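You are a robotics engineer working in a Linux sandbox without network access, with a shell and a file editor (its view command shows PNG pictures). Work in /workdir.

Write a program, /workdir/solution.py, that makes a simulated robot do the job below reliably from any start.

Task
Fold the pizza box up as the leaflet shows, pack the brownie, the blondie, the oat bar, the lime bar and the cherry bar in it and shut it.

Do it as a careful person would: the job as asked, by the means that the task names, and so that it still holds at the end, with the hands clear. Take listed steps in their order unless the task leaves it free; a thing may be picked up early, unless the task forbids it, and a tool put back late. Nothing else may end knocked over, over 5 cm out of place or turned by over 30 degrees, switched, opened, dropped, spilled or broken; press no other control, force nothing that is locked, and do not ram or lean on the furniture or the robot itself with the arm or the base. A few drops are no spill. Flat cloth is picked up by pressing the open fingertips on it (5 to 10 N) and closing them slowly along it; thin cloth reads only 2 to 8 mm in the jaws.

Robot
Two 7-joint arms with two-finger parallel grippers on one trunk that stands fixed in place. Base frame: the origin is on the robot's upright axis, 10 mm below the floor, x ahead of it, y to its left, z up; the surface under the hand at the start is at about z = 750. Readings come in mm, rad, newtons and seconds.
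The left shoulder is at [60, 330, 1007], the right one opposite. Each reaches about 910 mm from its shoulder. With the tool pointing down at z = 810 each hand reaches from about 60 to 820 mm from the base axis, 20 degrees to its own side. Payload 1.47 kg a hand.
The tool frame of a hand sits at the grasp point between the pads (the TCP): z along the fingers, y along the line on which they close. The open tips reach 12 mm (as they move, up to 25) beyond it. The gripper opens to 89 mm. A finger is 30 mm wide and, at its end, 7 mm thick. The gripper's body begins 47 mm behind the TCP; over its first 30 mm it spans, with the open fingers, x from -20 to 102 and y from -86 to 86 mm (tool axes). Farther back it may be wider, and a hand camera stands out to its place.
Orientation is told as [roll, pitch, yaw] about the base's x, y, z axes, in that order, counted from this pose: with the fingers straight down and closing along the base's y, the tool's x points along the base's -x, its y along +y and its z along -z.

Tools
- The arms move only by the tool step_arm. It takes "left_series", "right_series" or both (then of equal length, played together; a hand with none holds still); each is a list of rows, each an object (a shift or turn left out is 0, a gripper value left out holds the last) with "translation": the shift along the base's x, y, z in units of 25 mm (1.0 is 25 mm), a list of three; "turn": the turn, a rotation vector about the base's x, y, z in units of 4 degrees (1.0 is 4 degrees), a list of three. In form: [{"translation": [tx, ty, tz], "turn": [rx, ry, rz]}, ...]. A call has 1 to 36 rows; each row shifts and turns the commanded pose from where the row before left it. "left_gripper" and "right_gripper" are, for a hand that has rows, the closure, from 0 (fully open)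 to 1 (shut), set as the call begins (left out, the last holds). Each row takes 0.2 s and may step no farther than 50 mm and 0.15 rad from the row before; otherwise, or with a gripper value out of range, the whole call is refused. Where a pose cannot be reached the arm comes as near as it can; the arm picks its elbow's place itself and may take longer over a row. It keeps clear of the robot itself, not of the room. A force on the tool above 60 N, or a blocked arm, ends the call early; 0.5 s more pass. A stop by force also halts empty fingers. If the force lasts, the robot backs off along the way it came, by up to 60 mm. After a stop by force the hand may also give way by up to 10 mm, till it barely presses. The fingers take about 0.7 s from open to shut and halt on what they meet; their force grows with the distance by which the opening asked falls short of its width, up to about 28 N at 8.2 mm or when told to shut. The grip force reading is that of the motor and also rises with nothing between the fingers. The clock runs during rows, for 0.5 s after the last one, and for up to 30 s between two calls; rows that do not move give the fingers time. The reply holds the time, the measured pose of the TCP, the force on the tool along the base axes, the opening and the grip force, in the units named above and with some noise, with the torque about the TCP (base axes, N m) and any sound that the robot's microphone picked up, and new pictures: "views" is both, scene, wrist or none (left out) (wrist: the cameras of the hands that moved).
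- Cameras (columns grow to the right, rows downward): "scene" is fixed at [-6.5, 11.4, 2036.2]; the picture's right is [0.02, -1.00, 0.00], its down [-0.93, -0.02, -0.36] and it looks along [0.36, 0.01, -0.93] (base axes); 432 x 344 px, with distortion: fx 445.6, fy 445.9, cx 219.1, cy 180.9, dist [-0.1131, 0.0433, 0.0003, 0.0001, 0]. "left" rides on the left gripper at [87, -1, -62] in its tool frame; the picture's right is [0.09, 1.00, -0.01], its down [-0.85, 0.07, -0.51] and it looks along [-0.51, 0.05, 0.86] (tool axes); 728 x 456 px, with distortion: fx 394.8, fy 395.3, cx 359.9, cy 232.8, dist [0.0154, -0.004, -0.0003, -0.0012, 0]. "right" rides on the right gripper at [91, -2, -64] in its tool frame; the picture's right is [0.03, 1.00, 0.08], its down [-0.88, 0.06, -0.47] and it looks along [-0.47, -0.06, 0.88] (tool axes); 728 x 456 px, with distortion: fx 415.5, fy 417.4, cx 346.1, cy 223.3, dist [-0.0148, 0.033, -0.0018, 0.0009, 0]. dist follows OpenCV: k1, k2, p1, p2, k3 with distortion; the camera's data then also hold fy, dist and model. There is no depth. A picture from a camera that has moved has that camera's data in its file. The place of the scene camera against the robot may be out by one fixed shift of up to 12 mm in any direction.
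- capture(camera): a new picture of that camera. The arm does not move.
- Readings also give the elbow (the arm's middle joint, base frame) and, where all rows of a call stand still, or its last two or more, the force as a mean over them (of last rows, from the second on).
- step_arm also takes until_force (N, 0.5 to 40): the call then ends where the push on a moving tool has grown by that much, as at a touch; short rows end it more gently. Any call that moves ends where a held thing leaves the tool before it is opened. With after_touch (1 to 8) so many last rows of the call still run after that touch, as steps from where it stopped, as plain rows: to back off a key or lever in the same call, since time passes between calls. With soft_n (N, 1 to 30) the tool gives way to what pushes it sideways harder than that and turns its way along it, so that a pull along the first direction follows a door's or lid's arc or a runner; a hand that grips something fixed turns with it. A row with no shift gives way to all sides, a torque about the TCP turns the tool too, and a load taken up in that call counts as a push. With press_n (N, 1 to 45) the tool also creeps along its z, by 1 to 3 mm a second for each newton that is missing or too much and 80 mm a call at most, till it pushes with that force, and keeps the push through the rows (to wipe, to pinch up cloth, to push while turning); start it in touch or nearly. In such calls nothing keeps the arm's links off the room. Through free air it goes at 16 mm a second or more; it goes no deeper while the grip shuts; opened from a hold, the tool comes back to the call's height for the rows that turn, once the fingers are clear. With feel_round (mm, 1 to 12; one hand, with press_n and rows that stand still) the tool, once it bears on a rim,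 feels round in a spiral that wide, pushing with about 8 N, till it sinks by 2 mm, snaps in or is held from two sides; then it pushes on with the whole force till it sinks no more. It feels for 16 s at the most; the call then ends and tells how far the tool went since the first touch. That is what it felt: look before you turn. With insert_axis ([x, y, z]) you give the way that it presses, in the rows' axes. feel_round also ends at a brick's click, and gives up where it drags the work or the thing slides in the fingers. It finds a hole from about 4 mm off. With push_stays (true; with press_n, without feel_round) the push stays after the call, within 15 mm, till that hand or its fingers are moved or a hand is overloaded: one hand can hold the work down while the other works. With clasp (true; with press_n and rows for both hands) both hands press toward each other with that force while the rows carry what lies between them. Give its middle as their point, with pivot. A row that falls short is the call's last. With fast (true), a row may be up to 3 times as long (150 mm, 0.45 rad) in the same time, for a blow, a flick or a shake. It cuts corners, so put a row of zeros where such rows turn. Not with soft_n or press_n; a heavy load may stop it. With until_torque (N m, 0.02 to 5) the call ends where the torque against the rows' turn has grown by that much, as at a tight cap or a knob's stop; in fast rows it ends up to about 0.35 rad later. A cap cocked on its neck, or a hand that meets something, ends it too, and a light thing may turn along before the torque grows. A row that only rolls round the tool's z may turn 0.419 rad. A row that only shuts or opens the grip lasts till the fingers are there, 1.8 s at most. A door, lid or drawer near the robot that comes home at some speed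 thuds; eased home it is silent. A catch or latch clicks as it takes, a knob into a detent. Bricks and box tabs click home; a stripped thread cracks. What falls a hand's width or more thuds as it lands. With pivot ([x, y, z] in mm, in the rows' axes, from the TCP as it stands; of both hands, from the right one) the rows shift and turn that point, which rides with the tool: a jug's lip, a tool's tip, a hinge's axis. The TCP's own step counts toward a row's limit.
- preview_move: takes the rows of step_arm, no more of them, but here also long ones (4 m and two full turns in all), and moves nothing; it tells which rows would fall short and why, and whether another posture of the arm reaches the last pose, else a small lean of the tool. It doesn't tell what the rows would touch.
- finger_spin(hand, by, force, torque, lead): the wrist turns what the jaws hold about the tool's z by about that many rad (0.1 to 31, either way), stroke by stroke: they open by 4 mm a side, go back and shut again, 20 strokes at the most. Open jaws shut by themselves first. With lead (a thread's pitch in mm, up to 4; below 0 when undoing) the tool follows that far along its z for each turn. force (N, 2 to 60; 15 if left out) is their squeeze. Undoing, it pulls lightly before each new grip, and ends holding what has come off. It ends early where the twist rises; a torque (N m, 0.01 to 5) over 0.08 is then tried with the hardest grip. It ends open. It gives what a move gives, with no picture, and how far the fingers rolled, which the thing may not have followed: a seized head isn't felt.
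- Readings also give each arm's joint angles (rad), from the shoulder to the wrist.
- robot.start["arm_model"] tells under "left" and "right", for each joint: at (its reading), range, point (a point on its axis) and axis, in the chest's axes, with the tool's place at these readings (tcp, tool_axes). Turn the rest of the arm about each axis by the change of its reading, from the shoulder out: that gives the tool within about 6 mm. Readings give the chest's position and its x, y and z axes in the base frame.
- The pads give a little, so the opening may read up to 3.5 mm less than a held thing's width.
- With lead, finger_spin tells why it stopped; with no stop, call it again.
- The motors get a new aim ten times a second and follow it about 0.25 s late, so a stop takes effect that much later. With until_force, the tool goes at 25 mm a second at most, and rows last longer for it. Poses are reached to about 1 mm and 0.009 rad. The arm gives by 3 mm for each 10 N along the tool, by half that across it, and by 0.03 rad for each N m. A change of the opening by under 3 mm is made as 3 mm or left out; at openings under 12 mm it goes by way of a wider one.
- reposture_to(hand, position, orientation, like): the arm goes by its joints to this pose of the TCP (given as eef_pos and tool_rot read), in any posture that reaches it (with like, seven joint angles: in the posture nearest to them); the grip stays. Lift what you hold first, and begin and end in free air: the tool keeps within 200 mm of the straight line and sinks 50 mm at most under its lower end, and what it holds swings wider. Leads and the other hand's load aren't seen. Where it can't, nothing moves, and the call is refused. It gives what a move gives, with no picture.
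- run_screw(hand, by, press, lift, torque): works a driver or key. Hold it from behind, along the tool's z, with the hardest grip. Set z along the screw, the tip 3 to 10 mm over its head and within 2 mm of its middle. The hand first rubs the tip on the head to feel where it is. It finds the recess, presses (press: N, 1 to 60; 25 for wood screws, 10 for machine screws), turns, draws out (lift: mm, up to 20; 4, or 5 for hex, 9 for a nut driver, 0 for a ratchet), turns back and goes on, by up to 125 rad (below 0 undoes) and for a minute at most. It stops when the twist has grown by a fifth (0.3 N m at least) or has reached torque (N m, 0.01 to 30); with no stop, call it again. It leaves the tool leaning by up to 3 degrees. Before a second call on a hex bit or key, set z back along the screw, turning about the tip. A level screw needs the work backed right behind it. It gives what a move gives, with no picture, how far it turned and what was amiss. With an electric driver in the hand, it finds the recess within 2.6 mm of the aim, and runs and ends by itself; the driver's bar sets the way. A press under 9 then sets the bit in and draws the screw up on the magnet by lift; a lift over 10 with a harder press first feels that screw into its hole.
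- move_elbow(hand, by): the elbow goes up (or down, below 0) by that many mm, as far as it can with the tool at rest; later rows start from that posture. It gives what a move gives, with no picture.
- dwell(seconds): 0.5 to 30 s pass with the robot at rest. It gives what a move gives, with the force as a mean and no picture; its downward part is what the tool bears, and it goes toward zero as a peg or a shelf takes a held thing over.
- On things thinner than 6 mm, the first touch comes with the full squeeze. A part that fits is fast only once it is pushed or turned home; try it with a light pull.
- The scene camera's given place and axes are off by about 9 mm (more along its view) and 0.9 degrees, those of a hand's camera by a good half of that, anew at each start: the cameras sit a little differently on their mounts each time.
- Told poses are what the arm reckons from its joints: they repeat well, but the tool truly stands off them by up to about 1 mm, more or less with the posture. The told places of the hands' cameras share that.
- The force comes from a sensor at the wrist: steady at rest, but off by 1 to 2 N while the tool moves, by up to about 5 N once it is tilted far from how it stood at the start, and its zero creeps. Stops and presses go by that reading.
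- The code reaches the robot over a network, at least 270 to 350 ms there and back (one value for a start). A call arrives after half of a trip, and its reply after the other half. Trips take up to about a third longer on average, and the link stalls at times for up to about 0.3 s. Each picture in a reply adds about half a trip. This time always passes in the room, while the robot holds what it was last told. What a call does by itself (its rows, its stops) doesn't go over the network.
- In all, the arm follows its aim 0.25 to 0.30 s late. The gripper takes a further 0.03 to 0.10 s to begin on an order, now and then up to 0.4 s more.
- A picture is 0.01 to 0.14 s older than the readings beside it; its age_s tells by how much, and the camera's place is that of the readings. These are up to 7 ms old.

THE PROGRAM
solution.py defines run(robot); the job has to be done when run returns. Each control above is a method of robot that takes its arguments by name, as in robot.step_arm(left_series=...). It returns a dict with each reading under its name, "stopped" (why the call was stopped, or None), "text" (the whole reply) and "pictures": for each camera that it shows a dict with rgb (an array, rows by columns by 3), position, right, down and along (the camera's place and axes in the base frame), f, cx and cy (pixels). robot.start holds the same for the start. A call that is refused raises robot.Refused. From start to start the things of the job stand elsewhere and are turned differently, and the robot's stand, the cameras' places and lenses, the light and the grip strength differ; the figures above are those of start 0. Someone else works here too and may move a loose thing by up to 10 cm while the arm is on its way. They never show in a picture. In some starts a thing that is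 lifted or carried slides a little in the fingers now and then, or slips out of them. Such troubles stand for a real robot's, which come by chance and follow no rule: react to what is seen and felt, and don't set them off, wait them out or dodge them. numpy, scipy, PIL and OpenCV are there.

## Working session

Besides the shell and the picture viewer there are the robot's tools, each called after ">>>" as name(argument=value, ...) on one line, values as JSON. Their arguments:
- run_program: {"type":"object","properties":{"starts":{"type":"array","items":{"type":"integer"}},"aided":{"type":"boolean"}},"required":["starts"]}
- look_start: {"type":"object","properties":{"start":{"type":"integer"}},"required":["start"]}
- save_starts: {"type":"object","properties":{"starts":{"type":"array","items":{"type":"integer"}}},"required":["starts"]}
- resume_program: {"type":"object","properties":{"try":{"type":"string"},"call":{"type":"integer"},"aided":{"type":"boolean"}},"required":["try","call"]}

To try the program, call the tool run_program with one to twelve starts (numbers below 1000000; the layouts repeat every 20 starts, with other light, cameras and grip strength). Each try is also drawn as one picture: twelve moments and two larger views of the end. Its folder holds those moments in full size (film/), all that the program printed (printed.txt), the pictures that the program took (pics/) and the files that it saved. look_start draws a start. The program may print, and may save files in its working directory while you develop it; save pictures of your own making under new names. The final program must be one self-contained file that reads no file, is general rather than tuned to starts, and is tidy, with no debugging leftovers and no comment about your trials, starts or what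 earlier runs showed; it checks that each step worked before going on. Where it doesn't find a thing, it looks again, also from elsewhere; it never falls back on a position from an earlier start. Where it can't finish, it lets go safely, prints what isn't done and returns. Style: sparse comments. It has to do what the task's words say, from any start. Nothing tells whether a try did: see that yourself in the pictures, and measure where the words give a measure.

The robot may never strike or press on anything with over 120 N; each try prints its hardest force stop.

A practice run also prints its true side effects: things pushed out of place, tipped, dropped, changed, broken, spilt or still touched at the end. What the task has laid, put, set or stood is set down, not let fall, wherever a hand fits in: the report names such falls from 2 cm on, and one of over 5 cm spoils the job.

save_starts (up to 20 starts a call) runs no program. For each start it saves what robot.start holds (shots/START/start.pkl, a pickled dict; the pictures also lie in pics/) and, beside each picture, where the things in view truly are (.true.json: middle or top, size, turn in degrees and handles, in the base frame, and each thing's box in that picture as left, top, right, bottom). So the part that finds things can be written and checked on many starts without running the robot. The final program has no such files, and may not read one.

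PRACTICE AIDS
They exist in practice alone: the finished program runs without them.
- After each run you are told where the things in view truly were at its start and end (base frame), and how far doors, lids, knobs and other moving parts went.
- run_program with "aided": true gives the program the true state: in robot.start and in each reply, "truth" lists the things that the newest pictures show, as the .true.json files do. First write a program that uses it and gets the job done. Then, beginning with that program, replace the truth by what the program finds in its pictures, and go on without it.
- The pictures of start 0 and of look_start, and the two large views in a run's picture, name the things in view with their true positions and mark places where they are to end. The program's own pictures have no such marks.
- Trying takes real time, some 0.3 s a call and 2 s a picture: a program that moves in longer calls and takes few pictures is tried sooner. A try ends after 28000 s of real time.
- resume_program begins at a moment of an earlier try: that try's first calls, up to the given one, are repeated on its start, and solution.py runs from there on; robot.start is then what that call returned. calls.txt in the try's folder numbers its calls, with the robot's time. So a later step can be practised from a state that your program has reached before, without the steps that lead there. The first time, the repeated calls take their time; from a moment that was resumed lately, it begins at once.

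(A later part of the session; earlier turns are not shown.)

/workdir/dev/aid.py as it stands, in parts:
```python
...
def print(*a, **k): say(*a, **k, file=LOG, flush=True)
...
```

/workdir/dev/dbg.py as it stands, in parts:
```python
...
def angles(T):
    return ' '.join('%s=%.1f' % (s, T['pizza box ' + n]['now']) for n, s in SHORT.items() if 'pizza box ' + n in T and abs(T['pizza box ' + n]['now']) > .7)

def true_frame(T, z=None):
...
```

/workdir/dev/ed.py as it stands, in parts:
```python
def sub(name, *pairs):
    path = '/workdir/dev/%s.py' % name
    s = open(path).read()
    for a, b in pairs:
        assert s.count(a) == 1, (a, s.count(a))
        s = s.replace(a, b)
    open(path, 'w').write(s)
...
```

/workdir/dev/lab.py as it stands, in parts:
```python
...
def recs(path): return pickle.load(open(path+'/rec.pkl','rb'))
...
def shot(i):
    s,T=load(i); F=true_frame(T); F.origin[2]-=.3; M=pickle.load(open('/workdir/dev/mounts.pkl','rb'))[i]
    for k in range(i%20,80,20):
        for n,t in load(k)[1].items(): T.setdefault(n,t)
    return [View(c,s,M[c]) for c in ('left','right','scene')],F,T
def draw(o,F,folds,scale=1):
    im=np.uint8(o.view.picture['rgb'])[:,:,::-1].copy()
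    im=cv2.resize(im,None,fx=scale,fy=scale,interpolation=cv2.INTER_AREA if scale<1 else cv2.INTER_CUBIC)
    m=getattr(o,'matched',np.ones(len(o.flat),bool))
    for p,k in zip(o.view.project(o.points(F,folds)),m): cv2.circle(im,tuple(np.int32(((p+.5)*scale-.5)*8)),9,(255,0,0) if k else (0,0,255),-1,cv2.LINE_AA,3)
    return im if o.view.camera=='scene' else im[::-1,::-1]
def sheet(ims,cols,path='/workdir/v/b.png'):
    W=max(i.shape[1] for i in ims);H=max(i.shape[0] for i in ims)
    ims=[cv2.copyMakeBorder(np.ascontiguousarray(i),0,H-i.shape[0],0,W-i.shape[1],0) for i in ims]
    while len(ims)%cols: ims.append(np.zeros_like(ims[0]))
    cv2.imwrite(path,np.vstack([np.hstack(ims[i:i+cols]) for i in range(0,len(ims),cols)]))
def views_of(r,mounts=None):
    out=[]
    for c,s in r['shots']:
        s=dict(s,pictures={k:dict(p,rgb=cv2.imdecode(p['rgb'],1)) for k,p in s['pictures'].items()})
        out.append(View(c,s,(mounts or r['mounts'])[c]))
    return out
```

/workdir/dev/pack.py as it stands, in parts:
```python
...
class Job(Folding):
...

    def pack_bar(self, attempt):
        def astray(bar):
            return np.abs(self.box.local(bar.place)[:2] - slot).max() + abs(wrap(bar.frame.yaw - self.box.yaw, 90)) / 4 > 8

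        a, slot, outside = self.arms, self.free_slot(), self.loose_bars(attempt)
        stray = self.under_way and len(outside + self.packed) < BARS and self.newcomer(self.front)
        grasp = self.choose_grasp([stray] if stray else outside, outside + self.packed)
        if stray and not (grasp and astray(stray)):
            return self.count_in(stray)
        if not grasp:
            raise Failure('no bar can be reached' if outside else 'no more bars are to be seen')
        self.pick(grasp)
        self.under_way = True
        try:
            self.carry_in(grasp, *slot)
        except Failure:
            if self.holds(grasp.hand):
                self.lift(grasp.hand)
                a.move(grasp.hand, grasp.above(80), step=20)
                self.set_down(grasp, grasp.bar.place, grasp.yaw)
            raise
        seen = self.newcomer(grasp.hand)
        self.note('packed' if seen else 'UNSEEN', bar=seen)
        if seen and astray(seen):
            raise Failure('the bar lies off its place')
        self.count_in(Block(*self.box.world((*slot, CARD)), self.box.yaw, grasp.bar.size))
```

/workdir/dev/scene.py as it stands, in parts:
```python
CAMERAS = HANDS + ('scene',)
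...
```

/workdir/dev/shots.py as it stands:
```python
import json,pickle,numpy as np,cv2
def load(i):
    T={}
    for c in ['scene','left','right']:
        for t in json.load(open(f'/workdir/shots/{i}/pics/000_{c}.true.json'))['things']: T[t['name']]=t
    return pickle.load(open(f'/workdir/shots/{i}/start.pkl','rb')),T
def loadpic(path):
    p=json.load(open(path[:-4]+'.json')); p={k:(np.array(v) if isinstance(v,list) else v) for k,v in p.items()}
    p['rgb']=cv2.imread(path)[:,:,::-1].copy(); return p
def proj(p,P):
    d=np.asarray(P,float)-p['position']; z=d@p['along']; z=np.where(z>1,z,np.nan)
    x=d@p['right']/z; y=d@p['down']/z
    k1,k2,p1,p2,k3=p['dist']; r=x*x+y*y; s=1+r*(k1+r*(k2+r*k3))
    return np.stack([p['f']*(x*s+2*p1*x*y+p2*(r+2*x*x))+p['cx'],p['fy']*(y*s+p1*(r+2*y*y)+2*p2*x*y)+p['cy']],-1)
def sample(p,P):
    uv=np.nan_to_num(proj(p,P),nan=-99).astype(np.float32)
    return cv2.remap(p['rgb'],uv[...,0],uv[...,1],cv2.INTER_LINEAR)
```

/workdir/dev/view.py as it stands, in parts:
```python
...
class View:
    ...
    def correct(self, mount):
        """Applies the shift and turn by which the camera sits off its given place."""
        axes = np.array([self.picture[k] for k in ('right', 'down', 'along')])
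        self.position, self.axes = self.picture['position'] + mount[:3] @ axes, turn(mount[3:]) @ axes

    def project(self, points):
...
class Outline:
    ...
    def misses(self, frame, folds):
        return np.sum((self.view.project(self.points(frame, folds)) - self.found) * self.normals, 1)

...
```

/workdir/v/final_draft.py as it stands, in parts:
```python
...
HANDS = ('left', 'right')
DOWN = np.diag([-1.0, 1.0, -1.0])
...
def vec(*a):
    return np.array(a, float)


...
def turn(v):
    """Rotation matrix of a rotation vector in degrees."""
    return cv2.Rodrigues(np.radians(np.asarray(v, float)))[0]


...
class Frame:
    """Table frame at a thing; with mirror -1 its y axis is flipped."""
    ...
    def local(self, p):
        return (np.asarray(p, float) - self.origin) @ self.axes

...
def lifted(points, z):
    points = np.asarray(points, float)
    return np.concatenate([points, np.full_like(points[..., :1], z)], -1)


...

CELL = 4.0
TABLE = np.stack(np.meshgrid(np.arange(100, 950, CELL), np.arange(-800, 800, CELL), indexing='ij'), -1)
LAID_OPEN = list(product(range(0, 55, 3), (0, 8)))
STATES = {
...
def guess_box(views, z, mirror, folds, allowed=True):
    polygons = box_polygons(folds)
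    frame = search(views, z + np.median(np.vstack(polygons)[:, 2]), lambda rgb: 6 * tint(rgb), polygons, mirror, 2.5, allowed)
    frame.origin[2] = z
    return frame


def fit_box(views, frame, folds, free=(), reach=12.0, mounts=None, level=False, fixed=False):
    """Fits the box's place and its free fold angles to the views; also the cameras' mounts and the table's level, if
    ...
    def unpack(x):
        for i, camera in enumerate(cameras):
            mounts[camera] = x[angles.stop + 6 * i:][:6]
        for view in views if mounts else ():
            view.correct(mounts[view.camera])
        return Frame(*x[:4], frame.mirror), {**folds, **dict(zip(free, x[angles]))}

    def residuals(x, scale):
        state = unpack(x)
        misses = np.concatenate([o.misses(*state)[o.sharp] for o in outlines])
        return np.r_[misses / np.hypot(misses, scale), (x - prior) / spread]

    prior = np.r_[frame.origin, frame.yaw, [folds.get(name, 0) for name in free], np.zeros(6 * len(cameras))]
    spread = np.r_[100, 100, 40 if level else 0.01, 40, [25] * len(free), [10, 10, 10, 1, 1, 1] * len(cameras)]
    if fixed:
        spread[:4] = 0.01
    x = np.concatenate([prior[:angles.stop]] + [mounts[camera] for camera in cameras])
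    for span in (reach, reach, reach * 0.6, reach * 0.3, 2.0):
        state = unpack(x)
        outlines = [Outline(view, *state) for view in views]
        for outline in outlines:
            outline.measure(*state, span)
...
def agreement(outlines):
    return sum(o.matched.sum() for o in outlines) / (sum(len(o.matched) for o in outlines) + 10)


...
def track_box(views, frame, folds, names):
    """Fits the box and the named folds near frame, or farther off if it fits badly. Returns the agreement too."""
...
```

```bash
cd /workdir && cat > dev/t_cal3.py <<'E'
exec(open('/workdir/dev/lab.py').read())
for run,cam in (('108_start42','left'),('105_start3','right'),('107_start1','left'),('108_start59','left')):
    R=recs('runs/'+run); r=R[4]; G=true_frame(r['T'],r['box'][2]); print(run)
    for k in range(4):
        v=[v for v in views_of(R[k],r['mounts']) if v.camera==cam][0]
        m={cam:np.zeros(6)}
        o=fit_box([v],G,{},reach=20,mounts=m,fixed=True)[2]
        o=fit_box([v],G,{},reach=10,mounts=m,fixed=True)[2]
        ms=o[0].misses(G,{})[o[0].sharp]
        p=v.picture; s=dict(R[k]['shots'])[cam]
        ax=Rotation.from_euler('xyz', s[cam + '_tool_rot']).as_matrix() @ DOWN
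        print(k,m[cam],'%.2f rms %.2f'%(agreement(o),np.sqrt(np.mean(ms**2))),p.get('age_s'),(np.array(p['position'])-s[cam+'_eef_pos'])@ax, G.local(true_frame(R[k]['T'],r['box'][2]).origin), R[k]['T']['pizza box']['foot_top_z'])
    print({k:v for k,v in p.items() if k!='rgb'})
E
python3 dev/t_cal3.py | sed 's/  */ /g'
```

```text
108_start42
0 [-3.8 -4.4 10.3 0. 0.3 0.4] 0.97 rms 0.37 0.016 [ 88.2 -6. -59.3] [-0.4 0.4 0. ] [735.0, 738.0]
1 [ 4.3 -1.9 8.6 -0.4 0.8 0.6] 0.92 rms 0.30 0.045 [ 88.3 -5.4 -58.8] [-0.4 0.3 0. ] [735.0, 738.0]
2 [-1.8 2.3 9.4 -0.5 -0.1 0.6] 0.69 rms 0.43 0.034 [ 88.2 -5.3 -59.5] [-0.3 0.5 0. ] [735.0, 738.0]
3 [-4.3 -1.2 10.7 0.1 0. 0.5] 0.85 rms 0.39 0.037 [ 88.9 -5.3 -59. ] [-0.4 0.3 0. ] [735.0, 738.0]
{'position': array([420.6, 278.4, 988.5]), 'right': array([ 1. , -0.1, 0.1]), 'down': array([-0.1, -0.8, 0.6]), 'along': array([ 0. , -0.6, -0.8]), 'f': 371.6, 'cx': 354.9, 'cy': 230.4, 'fy': 373.3, 'dist': array([ 0., -0., 0., 0., 0.]), 'model': 'radial', 'age_s': 0.037}
105_start3
0 [ 5. 2.3 -4.7 0.4 -0.2 0.7] 0.95 rms 0.23 0.044 [ 94.9 -3.5 -64. ] [-0.4 -0.4 0. ] [737.0, 740.0]
1 [ 1.8 0.6 -5.9 0.4 -0.4 0.6] 0.91 rms 0.25 0.035 [ 94.6 -3.7 -63. ] [-0.5 -0.7 0. ] [737.0, 740.0]
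2 [-0.9 2.4 -5.6 0.3 -0.6 0.7] 0.96 rms 0.39 0.022 [ 94.8 -3.5 -64.4] [-0.4 -0.5 0. ] [737.0, 740.0]
3 [ 2.7 3.2 -3.9 0.3 -0.3 0.7] 0.95 rms 0.32 0.05 [ 94.9 -4.2 -64.5] [-0.5 -0.7 0. ] [737.0, 740.0]
{'position': array([ 476.8, -194.1, 994.1]), 'right': array([-1. , 0. , -0.1]), 'down': array([-0. , 0.8, 0.5]), 'along': array([ 0.1, 0.5, -0.8]), 'f': 384.3, 'cx': 371.2, 'cy': 219.4, 'fy': 384.0, 'dist': array([ 0., 0., -0., -0., 0.]), 'model': 'radial', 'age_s': 0.05}
107_start1
0 [-1.6 4. -2.4 0.1 -0.3 -0.4] 0.96 rms 0.36 0.022 [ 91.8 1.3 -61.1] [ 0. -0.1 0. ] [742.0, 745.0]
1 [ 3.4 4.3 -3.6 -0.1 0. -0.3] 0.92 rms 0.31 0.038 [ 93. 1.2 -61.8] [0.2 0.1 0. ] [742.0, 745.0]
2 [-2.8 4.6 -3.4 0.1 -0.9 -0.5] 0.94 rms 0.39 0.019 [ 92.6 1.2 -60.6] [0.1 0.1 0. ] [742.0, 745.0]
3 [-2.1 3.6 -3. 0.4 -0.6 -0.5] 0.94 rms 0.38 0.031 [ 92.3 1.8 -61.4] [0.2 0.1 0. ] [742.0, 745.0]
{'position': array([418.4, 191.7, 991.6]), 'right': array([ 1., -0., -0.]), 'down': array([-0. , -0.8, 0.6]), 'along': array([-0. , -0.6, -0.8]), 'f': 407.6, 'cx': 374.8, 'cy': 228.0, 'fy': 407.8, 'dist': array([ 0., -0., -0., -0., 0.]), 'model': 'radial', 'age_s': 0.031}
108_start59
0 [-4.1 -5. 0.7 0.2 -0.3 -0.5] 0.97 rms 0.31 0.108 [ 92.6 -6. -59.7] [0.1 0.2 0. ] [731.0, 734.0]
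1 [-3.9 -2.3 0.9 -0.4 -0.4 -0.4] 0.94 rms 0.36 0.121 [ 92.8 -5.8 -59.8] [0. 0. 0.] [731.0, 734.0]
2 [-6.7 -3.8 1. 0.1 -0.8 -0.5] 0.96 rms 0.37 0.116 [ 92.7 -6.3 -59.8] [0.1 0. 0. ] [731.0, 734.0]
3 [-5.5 -5. 0.7 0.5 -0.4 -0.4] 0.96 rms 0.37 0.116 [ 93.8 -6.3 -59.4] [0. 0. 0.] [731.0, 734.0]
{'position': array([513.1, 372.2, 989.4]), 'right': array([ 1. , -0.1, 0. ]), 'down': array([-0.1, -0.9, 0.5]), 'along': array([-0. , -0.5, -0.9]), 'f': 372.3, 'cx': 355.9, 'cy': 235.0, 'fy': 371.1, 'dist': array([ 0., -0., 0., 0., 0.]), 'model': 'radial', 'age_s': 0.116}
```

```bash
cd /workdir && cat > dev/t_cal4.py <<'E'
exec(open('/workdir/dev/lab.py').read())
def place(v,m):
    axes = np.array([v.picture[k] for k in ('right', 'down', 'along')])
    W=turn(m[6:9])
    v.position=v.tcp+W@(v.picture['position'] + m[:3] @ axes-v.tcp)+m[9:12]; v.axes=turn(m[3:6]) @ axes@W.T
for run,cam in (('108_start42','left'),('108_start42','right'),('105_start3','right'),('107_start1','left'),('105_start2','left'),('108_start59','left')):
    R=recs('runs/'+run); r=R[4]; G=true_frame(R[0]['T'],r['box'][2]); print(run,cam); O=[]
    for k in range(4):
        v=[v for v in views_of(R[k],r['mounts']) if v.camera==cam][0]; v.tcp=vec(*dict(R[k]['shots'])[cam][cam+'_eef_pos'])
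        m={cam:np.zeros(6)}
        o=fit_box([v],G,{},reach=20,mounts=m,fixed=True)[2]
        O+=fit_box([v],G,{},reach=10,mounts=m,fixed=True)[2]
    for name,sp in (('mount',[10]*3+[1]*3+[1e-4]*6),('tilt',[10]*3+[1]*6+[1e-4]*3),('shift',[10]*3+[1]*3+[1e-4]*3+[10]*3),('both',[10]*3+[1]*6+[10]*3)):
        def res(m):
            for o in O: place(o.view,m)
            return np.r_[np.concatenate([o.misses(G,{})[o.matched] for o in O]),m/sp]
        s=least_squares(res,np.zeros(12),method='lm')
        print('  ',name,np.round(s.x,2),'rms %.2f'%np.sqrt(np.mean(s.fun**2)))
E
python3 dev/t_cal4.py | sed 's/  */ /g'
```

```text
108_start42 left
 mount [-0.8 1.7 9.3 -0.6 0.5 -0. -0. 0. 0. -0. -0. 0. ] rms 0.99
 tilt [-2.6 -1.3 10.5 -0.2 0. 0.5 -0.3 0.1 -0.5 -0. -0. 0. ] rms 0.46
 shift [-2.2 -3. 10.6 -0. 0.2 0. -0. 0. -0. -0.6 -1.5 1.1] rms 0.46
 both [-2.5 -3. 11.1 -0. 0.1 0.2 -0.1 0.1 -0.2 -0.1 -0.9 1.2] rms 0.44
108_start42 right
 mount [-2.1 -1.2 4.5 -0.3 0.1 0. 0. 0. -0. -0. 0. 0. ] rms 1.48
 tilt [-2.5 -3. 6.5 -0.1 -0. 0.5 0.4 0.1 -0.6 0. 0. 0. ] rms 0.59
 shift [-2.6 -4.4 5.2 0.1 0.1 -0.1 0. 0. -0. -1. 2.3 0.3] rms 0.67
 both [-3.1 -5. 7.2 0.1 -0.2 0.8 0.1 0.2 -1. 0.1 1.4 1.6] rms 0.56
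105_start3 right
 mount [ 2. 3.8 -4.9 0.1 -0.4 0.8 0. -0. -0. 0. 0. 0. ] rms 0.56
 tilt [ 2.7 2.9 -4. 0.2 -0.2 0.6 0.2 -0. 0.2 0. 0. -0. ] rms 0.36
 shift [ 2.4 3.6 -6.7 0.3 -0.3 0.8 -0. -0. 0. 0.1 1. -2.6] rms 0.33
 both [ 2.3 3.4 -7.7 0.4 -0.3 0.8 -0.1 -0. 0. -0. 1.8 -3.1] rms 0.32
107_start1 left
 mount [-0.1 5.8 -3.8 -0.1 -0.4 -0.4 -0. -0. 0. 0. -0. 0. ] rms 0.99
 tilt [-1.9 4.2 -3. 0.1 -0.6 -0.6 -0.3 -0.1 0. 0. -0. 0. ] rms 0.43
 shift [-1.7 2.6 -3.9 0.3 -0.6 -0.6 -0. 0. 0. 0.3 -1.6 -0.2] rms 0.43
 both [-2. 3.1 -3.2 0.2 -0.6 -0.5 -0.2 0.1 -0. 0.6 -0.6 -0. ] rms 0.41
105_start2 left
 mount [ 3.4 5. -6.7 -0.8 -0. -0.3 -0. 0. 0. -0. -0. 0. ] rms 0.54
 tilt [ 2.8 3.4 -5.9 -0.6 -0.1 -0.1 -0.1 0.1 -0.1 -0. -0. 0. ] rms 0.41
 shift [ 3. 3.1 -6.3 -0.6 -0.1 -0.2 -0. 0. 0. -0.4 -0.6 -0. ] rms 0.41
 both [ 3. 3.1 -5.8 -0.6 -0.1 -0.3 -0.1 0. 0.1 -0.4 -0.2 0.3] rms 0.40
108_start59 left
 mount [-5.5 -2.9 -0.1 -0.1 -0.5 -0.6 -0. 0. -0. -0. -0. 0. ] rms 1.03
 tilt [-6.8 -4.3 0.5 0.2 -0.8 0.3 -0.2 0.1 -0.8 -0. -0. 0. ] rms 0.45
 shift [-5.9 -5. -0.4 0.2 -0.6 -0.4 -0. 0. 0. -1.1 -1.4 -0.5] rms 0.44
 both [-6.2 -5. 1. 0.2 -0.7 -0.2 -0.2 0. -0.2 -0.8 -0.5 0.7] rms 0.42
```

```bash
cd /workdir && grep -n "zeros(6\|6 \* \|0, 0, 0\]" dev/{core,model,view,see,bars,spot,scene,fold,pack,main}.py && python3 - <<'E'
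import sys; sys.path.insert(0,'dev')
from ed import *
print(open('dev/ed.py').read())
E
cat dev/t_track.py dev/bars.py
```

```text
dev/view.py:141:        return np.sum((1.6 * self.sharp - 0.6) / crowd)
dev/see.py:53:    frame = search(views, z + np.median(np.vstack(polygons)[:, 2]), lambda rgb: 6 * tint(rgb), polygons, mirror, 2.5, allowed)
dev/see.py:65:            mounts[camera] = x[angles.stop + 6 * i:][:6]
dev/see.py:75:    prior = np.r_[frame.origin, frame.yaw, [folds.get(name, 0) for name in free], np.zeros(6 * len(cameras))]
dev/scene.py:12:        self.mounts = {camera: np.zeros(6) for camera in CAMERAS}
dev/scene.py:26:            clear = here - np.r_[axes_of(here)[:, 2] * np.clip(900 - here[2], 0, 130), 0, 0, 0]
dev/scene.py:51:            mounts = {hand: np.zeros(6) for hand in HANDS}
dev/scene.py:83:        mounts = {hand: np.zeros(6) for hand in HANDS}
dev/scene.py:101:        view.correct(np.zeros(6))
dev/scene.py:105:            mounts = {view.camera: np.r_[shift, 0, 0, 0]}
dev/fold.py:261:            if contrast_across(views, F.world((45 * s, 86 * end, 45)), F.world((62 * s, 87 * end, 47)), 8 * F.axes[:, 1]) < 0.12:
dev/fold.py:266:            self.arms.move(self.front, *[self.box.pose((s * x, -60, z), -270, off=(-6 * s, 0)) for x, z in (
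dev/fold.py:352:        off = np.r_[self.box.axes @ (0, 7, 4), 0, 0, 0]
def sub(name, *pairs):
    path = '/workdir/dev/%s.py' % name
    s = open(path).read()
    for a, b in pairs:
        assert s.count(a) == 1, (a, s.count(a))
        s = s.replace(a, b)
    open(path, 'w').write(s)
def between(name, a, b, new):
    path = '/workdir/dev/%s.py' % name
    s = open(path).read()
    i = s.index(a); j = s.index(b, i) if b else len(s)
    open(path, 'w').write(s[:i] + new + s[j:])

exec(open('/workdir/dev/t_edge.py').read().replace("\nif __name__=='__main__'","\nif False"))
if len(sys.argv)>2: exec(open(sys.argv[2]).read())
def flipped(r,f):
    n=r['free']; g=dict(r['folds'])
    for k in n:
        if 'side' in k:
            up=f[k]>50; g[k]=14 if up else 93
            for e in ('front','back'): g[k.split()[0]+' '+e+' ear']=0 if up else -43
        if 'wing' in k: g[k]=14 if f[k]>50 else 101
        if k=='flap': g[k]=0
        if k=='front': g.update(dict(front=30,top=40,inner=65) if f[k]>70 else dict(front=90,top=90,inner=90))
        if k in ('back','lid') and r['stage']=='shut_lid': g.update(dict(back=54,lid=58) if f[k]>70 else dict(back=88,lid=94))
    return g
def job(p):
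    R=recs(p); out=[]; FF=tfolds(R,R[-1]['box'][4])
    for i,(r,f) in enumerate(zip(R,FF)):
        if 'free' not in r: continue
        G=true_frame(r['T'],r['box'][2])
        if G is None: continue
        prior=dict(r['folds'])
        if r['stage']!='shut_lid' and prior['lid']>45 or r['stage']=='shut_lid' and prior['lid']>45 and prior['lid']!=94 and f['lid']<45: prior.update(back=f['back'],lid=f['lid'])
        if sys.argv[1]=='flip':
            g=flipped(dict(r,folds=prior),f)
            if g==prior: continue
            prior=g
        t=time.time()
        b,g,m=track_box(views_of(r),Frame(*r['box']),prior,tuple('lid' if n=='back' and r['stage']=='shut_lid' else n for n in r['free']))
        e=G.local(b.origin)[:2]
        out.append((p[14:],i,r['stage'],m,e,b.yaw-G.yaw,{k:(round(g[k]),round(f[k])) for k in tuple(r['free'])+('lid',)*('back' in r['free'])},time.time()-t))
    return out
if __name__=='__main__':
    with Pool(2) as P: D=sum(P.map(job,[p for p in sorted(glob.glob('/workdir/runs/1??_start*')) if os.path.exists(p+'/rec.pkl') and p[14:17] in os.environ.get('RUNS','101 102') and p.endswith(os.environ.get('ONLY',''))],1),[])
    E=np.array([np.linalg.norm(d[4]) for d in D]); M=np.array([d[3] for d in D])
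    print(len(D),'pos err 50/90/98',np.percentile(E,(50,90,98)),'yaw 90',np.percentile([abs(d[5]) for d in D],90).round(2),'match 2/10/50',np.percentile(M*100,(2,10,50)),'time',np.mean([d[7] for d in D]).round(2))
    for d in D:
        if np.linalg.norm(d[4])>4 or any(abs(a-b)>12 for a,b in d[6].values()) or d[3]<.4: print(d[0],d[1],d[2],'%.2f'%d[3],d[4],{k:v for k,v in d[6].items() if abs(v[0]-v[1])>12})


SLAB_HEIGHT, BAR_HEIGHT = 12.0, 22.0
SQUARE = vec((1, -1), (1, 1), (-1, 1), (-1, -1)) / 2


class Block:
    """An upright cuboid: a bar, or the top of the slab."""

    def __init__(self, x, y, z, yaw, size):
        self.frame, self.size = Frame(x, y, z, yaw), vec(*size)
        self.place, self.quality = self.frame.origin, 0.0

    def footprint(self, margin=0.0):
        return self.frame.world(lifted(SQUARE * (self.size[:2] + 2 * margin), 0))[:, :2]

    def distance(self, points):
        return np.max(np.abs(self.frame.local(lifted(points[..., :2], 0))[..., :2]) - self.size[:2] / 2, -1)

    def silhouette(self, view):
        """Points of the visible outline, as fractions of the size, and the outward normals in the picture."""
        corners = np.vstack([lifted(SQUARE, 0), lifted(SQUARE, 1)])
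        uv = view.project(self.frame.world(corners * self.size))
        hull = cv2.convexHull(np.float32(uv), returnPoints=False)[:, 0]
        points, normals = [np.zeros((0, 3))], [np.zeros((0, 2))]
        for a, b in zip(hull, np.roll(hull, -1)):
            count = int(min(np.linalg.norm(uv[b] - uv[a]) / view.scale(self.place) / 4, 60))
            points.append(np.linspace(corners[a], corners[b], count + 2)[1:-1])
            normals.append(np.tile(unit((uv[b] - uv[a])[::-1] * (1, -1)), (count, 1)))
        points, normals = np.vstack(points), np.vstack(normals)
        seen = view.shows(self.frame.world(points * self.size))
        return points[seen], normals[seen]


def fit_block(views, images, make, prior, spread, reach, contrast):
    """Fits the numbers from which make builds a block to the edges in the images."""

    def misses(x):
        block = make(*x)
        return np.concatenate([np.sum((view.project(block.frame.world(points * block.size)) - found) * normals, 1)
                               for view, points, normals, found, _ in marks])

    def residuals(x, scale):
        m = misses(x)
        return np.r_[weight * m / np.hypot(m, scale), (x - prior) / spread]

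    x = prior = vec(*prior)
    for span in (reach, reach * 0.7, reach * 0.4, 2.5):
        block, marks = make(*x), []
        for view, image in zip(views, images):
            points, normals = block.silhouette(view)
            at = block.frame.world(points * block.size)
            marks.append((view, points, normals, *edges(image, view.project(at), normals, np.maximum(3, span * view.scale(at)))))
        weight = np.clip(np.concatenate([m[4] for m in marks]) / contrast - 0.3, 0, 1)
        x = least_squares(residuals, x, args=(span * 0.5,), method='lm', ftol=1e-3).x
    block = make(*x)
    tolerance = np.concatenate([np.full(len(m[1]), max(1.0, 1.3 * m[0].scale(block.place))) for m in marks])
    block.quality = np.sum(weight * (np.abs(misses(x)) < tolerance)) / (len(weight) + 8)
    return block


def fit_bar(views, place):
    def make(x, y, yaw, width, height):
        return Block(x, y, place[2], yaw, (width, width, height))

    images = [cake(view.rgb) for view in views]
    fits = [fit_block(views, images, make, (*place[:2], yaw, 43.5, BAR_HEIGHT), (40, 40, 90, 2.5, 2.5), 10, 15) for yaw in (0, 30, 60)]
    return max(fits, key=lambda bar: bar.quality)


def bar_spots(views, slab, allowed, count):
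    """The places that look most like a bar from above: warmer or darker than the slab or the table under them."""
    def excess(measure):
        field = from_above(views, slab.place[2] + BAR_HEIGHT / 2, measure)
        return field - np.where(on_slab, np.percentile(field[on_slab], 25), np.median(field[allowed & (field != 0)]))

    on_slab = slab.distance(TABLE) < -10
    cakes = np.float32(np.clip(np.maximum(5 * excess(hue), excess(lambda rgb: -light(rgb))), 0, 1))
    soft = cv2.blur(cakes, (3, 3))
    ring = [np.roll(soft, (round(9 * cosd(a)), round(9 * sind(a))), (0, 1)) for a in range(0, 360, 20)]
    score = (cv2.blur(cakes, (11, 11)) - np.percentile(ring, (30, 75), axis=0).mean(0)) * allowed
    spots = []
    while len(spots) < count and score.max() > 0.08:
        spots.append(TABLE.reshape(-1, 2)[score.argmax()])
        score[np.linalg.norm(TABLE - spots[-1], axis=-1) < 38] = 0
    return spots


def bar_in_tray(view, box, known):
    """The bar, other than the known ones, that a view from above shows in the box: four edges round a hue unlike the card's."""
    def colours(points):
        return cv2.GaussianBlur(np.log(sample(view.rgb, view.project(points)) + 4), (0, 0), 0.8)

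    grid = np.stack(np.mgrid[-110.0:111, -110.0:111], -1)
    cells = grid[46:-46, 46:-40]
    places = box.world(lifted(cells, CARD))
    vacant = np.all([bar.distance(places) > 15 for bar in known], 0)
    card, options = np.median(colours(box.world(lifted(rim(SQUARE * 150, 5)[0][None], CARD)))[0], 0), []
    for yaw in range(-45, 45, 5):
        spin = turn([0, 0, yaw])[:2, :2]
        tops = box.world(lifted(grid @ spin.T, CARD + BAR_HEIGHT))
        image = colours(tops)
        score = cv2.blur(np.tanh(np.std(image - card, -1) / 0.07) * view.shows(tops), (41, 41))
        for axis, (along, across) in enumerate((((33, 1), (5, 1)), ((1, 33), (1, 5)))):
            step = np.linalg.norm(cv2.blur(np.gradient(image, axis=axis), along), axis=-1)
            step += cv2.dilate(step, np.ones(across))
            step /= step + 0.1
            score *= (np.roll(step, 22, axis) * np.roll(step, -22, axis)) ** 0.25
        score = sample(score, (cells @ spin + 110)[..., ::-1]) * vacant
        options.append((score.max(), *places.reshape(-1, 3)[score.argmax()], box.yaw + box.mirror * yaw))
    return Block(*max(options)[1:], (46, 46, BAR_HEIGHT)) if max(options)[0] > 0.48 else None


def find_slab(views, box):
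    def make(x, y, yaw, length, width):
        return Block(x, y, z, yaw, (width, length, 0))

    z = box.origin[2] + SLAB_HEIGHT
    rough = search(views, z, lambda rgb: 5 * light(rgb), [SQUARE * (74, 420)], blur=1.0,
                   allowed=TABLE[..., 0] > box.origin[0])
    return fit_block(views, [light(view.rgb) for view in views], make, (*rough.origin[:2], rough.yaw, 420, 74),
                     (30, 30, 10, 30, 3), 30, 0.1)
```

```bash
cd /workdir && cp dev/fold.py dev/old_fold7.py && python3 - <<'E'
import sys; sys.path.insert(0,'dev')
from ed import *
sub('view',('''        """Applies the shift and turn by which the camera sits off its given place."""
        axes = np.array([self.picture[k] for k in ('right', 'down', 'along')])
        self.position, self.axes = self.picture['position'] + mount[:3] @ axes, turn(mount[3:]) @ axes
''','''        """Applies the shift and turn by which the camera sits off its given place, and its arm's shift along the table."""
        axes = np.array([self.picture[k] for k in ('right', 'down', 'along')])
        self.position, self.axes = self.picture['position'] + mount[:3] @ axes + lifted(mount[6:], 0), turn(mount[3:6]) @ axes
'''))
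sub('see',('CELL = 4.0\n','CELL = 4.0\nAS_GIVEN, MOUNT_SPREAD = np.zeros(8), [10, 10, 10, 1, 1, 1, 1, 1]\n'),
 ('''        for i, camera in enumerate(cameras):
            mounts[camera] = x[angles.stop + 6 * i:][:6]
''','''        for camera, mount in zip(cameras, x[angles.stop:].reshape(-1, len(AS_GIVEN))):
            mounts[camera] = mount
'''),('np.zeros(6 * len(cameras))','np.tile(AS_GIVEN, len(cameras))'),('[10, 10, 10, 1, 1, 1] * len(cameras)','MOUNT_SPREAD * len(cameras)'))
s=open('dev/scene.py').read()
s=s.replace('{camera: np.zeros(6) for camera in CAMERAS}','dict.fromkeys(CAMERAS, AS_GIVEN)').replace('{hand: np.zeros(6) for hand in HANDS}','dict.fromkeys(HANDS, AS_GIVEN)').replace('view.correct(np.zeros(6))','view.correct(AS_GIVEN)').replace('np.r_[shift, 0, 0, 0]','np.r_[shift, AS_GIVEN[3:]]')
open('dev/scene.py','w').write(s)
sub('lab',("out.append(View(c,s,(mounts or r['mounts'])[c]))","out.append(View(c,s,np.r_[(mounts or r['mounts'])[c],0,0][:8]))"),("View(c,s,M[c])","View(c,s,np.r_[M[c],0,0][:8])"))
E
cat > dev/t_cal5.py <<'E'
exec(open('/workdir/dev/lab.py').read())
from multiprocessing import Pool
cv2.setNumThreads(1)
def job(run):
    R=recs(run); r=R[4]
    G=Frame(*r['box']); z=G.origin[2]
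    Z=dict.fromkeys(('left','right','scene'),AS_GIVEN)
    views=[v for k in range(4) for v in views_of(R[k],Z)]; sc=views.pop(2)
    m=dict.fromkeys(HANDS,AS_GIVEN)
    F=fit_box(views[:2],guess_box(views[:2],742,G.mirror,{}),{},reach=25,mounts=m,level=True)[0]
    m=dict.fromkeys(HANDS,AS_GIVEN)
    F,_,o=fit_box(views,F,{},reach=20,mounts=m,level=True); dz=F.origin[2]-z; a0=min(agreement(o[:2]),agreement(o[-2:])); F.origin[2]=z
    F,_,o=fit_box(views,F,{},reach=int(os.environ.get('REACH',8)),mounts=m)
    ms={'scene':np.r_[r['mounts']['scene'],0,0][:8]}; fit_box([sc],F,{},reach=10,mounts=ms,fixed=True)
    line=' '.join(map(str,(run[5:].replace('start',''),'dz %.0f %.2f'%(dz,a0),true_frame(r['T'],z).local(F.origin)[:2],m['left'][6:],m['right'][6:],min(np.int32([100*agreement([x]) for x in o])))))
    m.update(ms); E=[]
    for i,r in enumerate(R):
        G=r['box'] and true_frame(r['T'],z)
        if 'free' not in r or G is None or r['free']: continue
        row=[i]
        for mm in (None,m):
            b,g,q=track_box(views_of(r,mm),G if r['stage']=='pack_bar' else Frame(*r['box']),dict(r['folds']),())
            row+=[np.linalg.norm(G.local(b.origin)[:2]),q]
        E.append(row)
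    E=np.array(E)
    return line+' | old %.1f %.1f %.2f new %.1f %.1f %.2f @%d'%(E[:,1].mean(),E[:,1].max(),E[:,2].mean(),E[:,3].mean(),E[:,3].max(),E[:,4].mean(),E[E[:,3].argmax(),0])
if __name__=='__main__':
    with Pool(2) as P:
        for l in P.imap(job,sys.argv[1:]): print(l,flush=True)
E
OMP_NUM_THREADS=1 OPENBLAS_NUM_THREADS=1 timeout 560 python3 dev/t_cal5.py runs/10[78]_start* runs/106_start8 runs/105_start[23] | sed 's/  */ /g'
```

```text
107_1 dz 2 0.96 [0.2 0.6] [ 0.3 -0.9] [-0.3 0.9] 92 | old 2.0 7.2 0.71 new 1.4 3.3 0.71 @41
107_12 dz -2 0.94 [ 0.8 -0.5] [ 0.2 -0.5] [-0.2 0.5] 85 | old 1.8 2.7 0.82 new 1.7 2.8 0.83 @26
107_13 dz 0 0.97 [ 0. -0.3] [ 0.2 -0.8] [-0.2 0.8] 91 | old 1.3 2.9 0.80 new 1.6 4.0 0.80 @31
107_16 dz 1 0.97 [-1.4 0. ] [ 0. -0.8] [-0. 0.8] 92 | old 1.3 2.5 0.81 new 1.5 3.7 0.81 @32
107_32 dz -1 0.95 [-0.1 -1.3] [ 0.2 -0.8] [-0.2 0.8] 60 | old 1.6 3.5 0.64 new 1.4 3.1 0.66 @29
107_8 dz -2 0.97 [ 0.1 -0.5] [ 0. -0.9] [-0. 0.9] 93 | old 1.0 2.4 0.76 new 1.2 2.9 0.75 @29
108_32 dz -1 0.95 [-1.3 -1.5] [ 0.2 -1.2] [-0.2 1.2] 54 | old 1.8 3.8 0.68 new 1.7 2.9 0.70 @25
108_42 dz -1 0.92 [-0. -0.3] [ 0.2 -2. ] [-0.2 2. ] 69 | old 3.4 15.7 0.63 new 1.8 4.0 0.71 @27
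108_47 dz 4 0.96 [0.2 0.1] [ 0.2 -0.5] [-0.2 0.5] 91 | old 1.1 2.5 0.72 new 1.4 7.8 0.72 @35
108_49 dz 1 0.97 [ 0.1 -0.5] [-0.3 -0.4] [0.3 0.4] 90 | old 1.5 4.8 0.74 new 1.7 4.8 0.73 @45
108_51 dz -2 0.97 [0.1 1.3] [-1.3 -1.1] [1.3 1.1] 91 | old 1.5 3.6 0.75 new 1.1 3.2 0.77 @30
108_57 dz 0 0.96 [-0.6 1.4] [-0.5 -0.5] [0.5 0.5] 86 | old 1.5 2.3 0.83 new 1.4 3.2 0.84 @28
108_59 dz -1 0.97 [0.1 0.7] [-0.2 -0.7] [0.2 0.7] 92 | old 0.7 1.2 0.75 new 0.4 0.9 0.81 @17
108_66 dz 1 0.97 [0.3 0.7] [ 0.1 -0.6] [-0.1 0.6] 90 | old 1.2 2.6 0.83 new 0.9 3.7 0.83 @25
106_8 dz -1 0.97 [ 0.3 -0. ] [-0.2 -0.9] [0.2 0.9] 93 | old 1.4 2.3 0.71 new 2.8 18.5 0.73 @38
105_2 dz -2 0.91 [ 0.1 -0.6] [ 0.4 -1. ] [-0.4 1. ] 82 | old 1.7 4.9 0.69 new 1.0 3.4 0.71 @45
105_3 dz 1 0.96 [-0. 0.2] [-0.8 -1.3] [0.8 1.3] 91 | old 2.2 4.3 0.75 new 1.1 2.1 0.79 @35
```

```bash
cd /workdir && cat > dev/t_gl.py <<'E'
exec(open('/workdir/dev/lab.py').read())
from multiprocessing import Pool
cv2.setNumThreads(1)
def calib(R):
    r=R[4]; G=Frame(*r['box']); Z=dict.fromkeys(('left','right','scene'),AS_GIVEN)
    views=[v for k in range(4) for v in views_of(R[k],Z)]; sc=views.pop(2)
    m=dict.fromkeys(HANDS,AS_GIVEN); F=fit_box(views,G,{},reach=20,mounts=m)[0]; F=fit_box(views,F,{},reach=8,mounts=m)[0]
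    ms={'scene':np.r_[r['mounts']['scene'],0,0][:8]}; fit_box([sc],F,{},reach=10,mounts=ms,fixed=True)
    return {**m,**ms}
if __name__=='__main__':
    ims=[]
    for run,i in (('106_start8',38),('108_start47',35)):
        R=recs('runs/'+run); m=calib(R); r=R[i]; G=true_frame(r['T'],r['box'][2]); V=views_of(r,m)
        for reach in (12,6,3):
            b,_,o=fit_box(V,G,r['folds'],(),reach); print(run,reach,G.local(b.origin),'%.2f'%agreement(o),[(len(x.matched),int(x.matched.sum())) for x in o])
            if reach==12 and i==38: ims+=[draw(x,b,r['folds'],.8) for x in o]
    sheet(ims,2)
E
python3 dev/t_gl.py
```

```text
106_start8 12 [ 0.1 -0.3 -0. ] 0.57 [(61, 8), (128, 107), (130, 72)]
106_start8 6 [ 0.  -0.3 -0. ] 0.57 [(60, 10), (129, 109), (132, 71)]
106_start8 3 [ 0.1 -0.3 -0. ] 0.57 [(61, 9), (129, 110), (131, 70)]
108_start47 12 [ 1.9  7.6 -0. ] 0.52 [(86, 44), (244, 151), (118, 45)]
108_start47 6 [1.6 0.8 0. ] 0.53 [(54, 15), (254, 171), (125, 50)]
108_start47 3 [ 2.   2.2 -0. ] 0.50 [(87, 9), (244, 171), (123, 51)]
```

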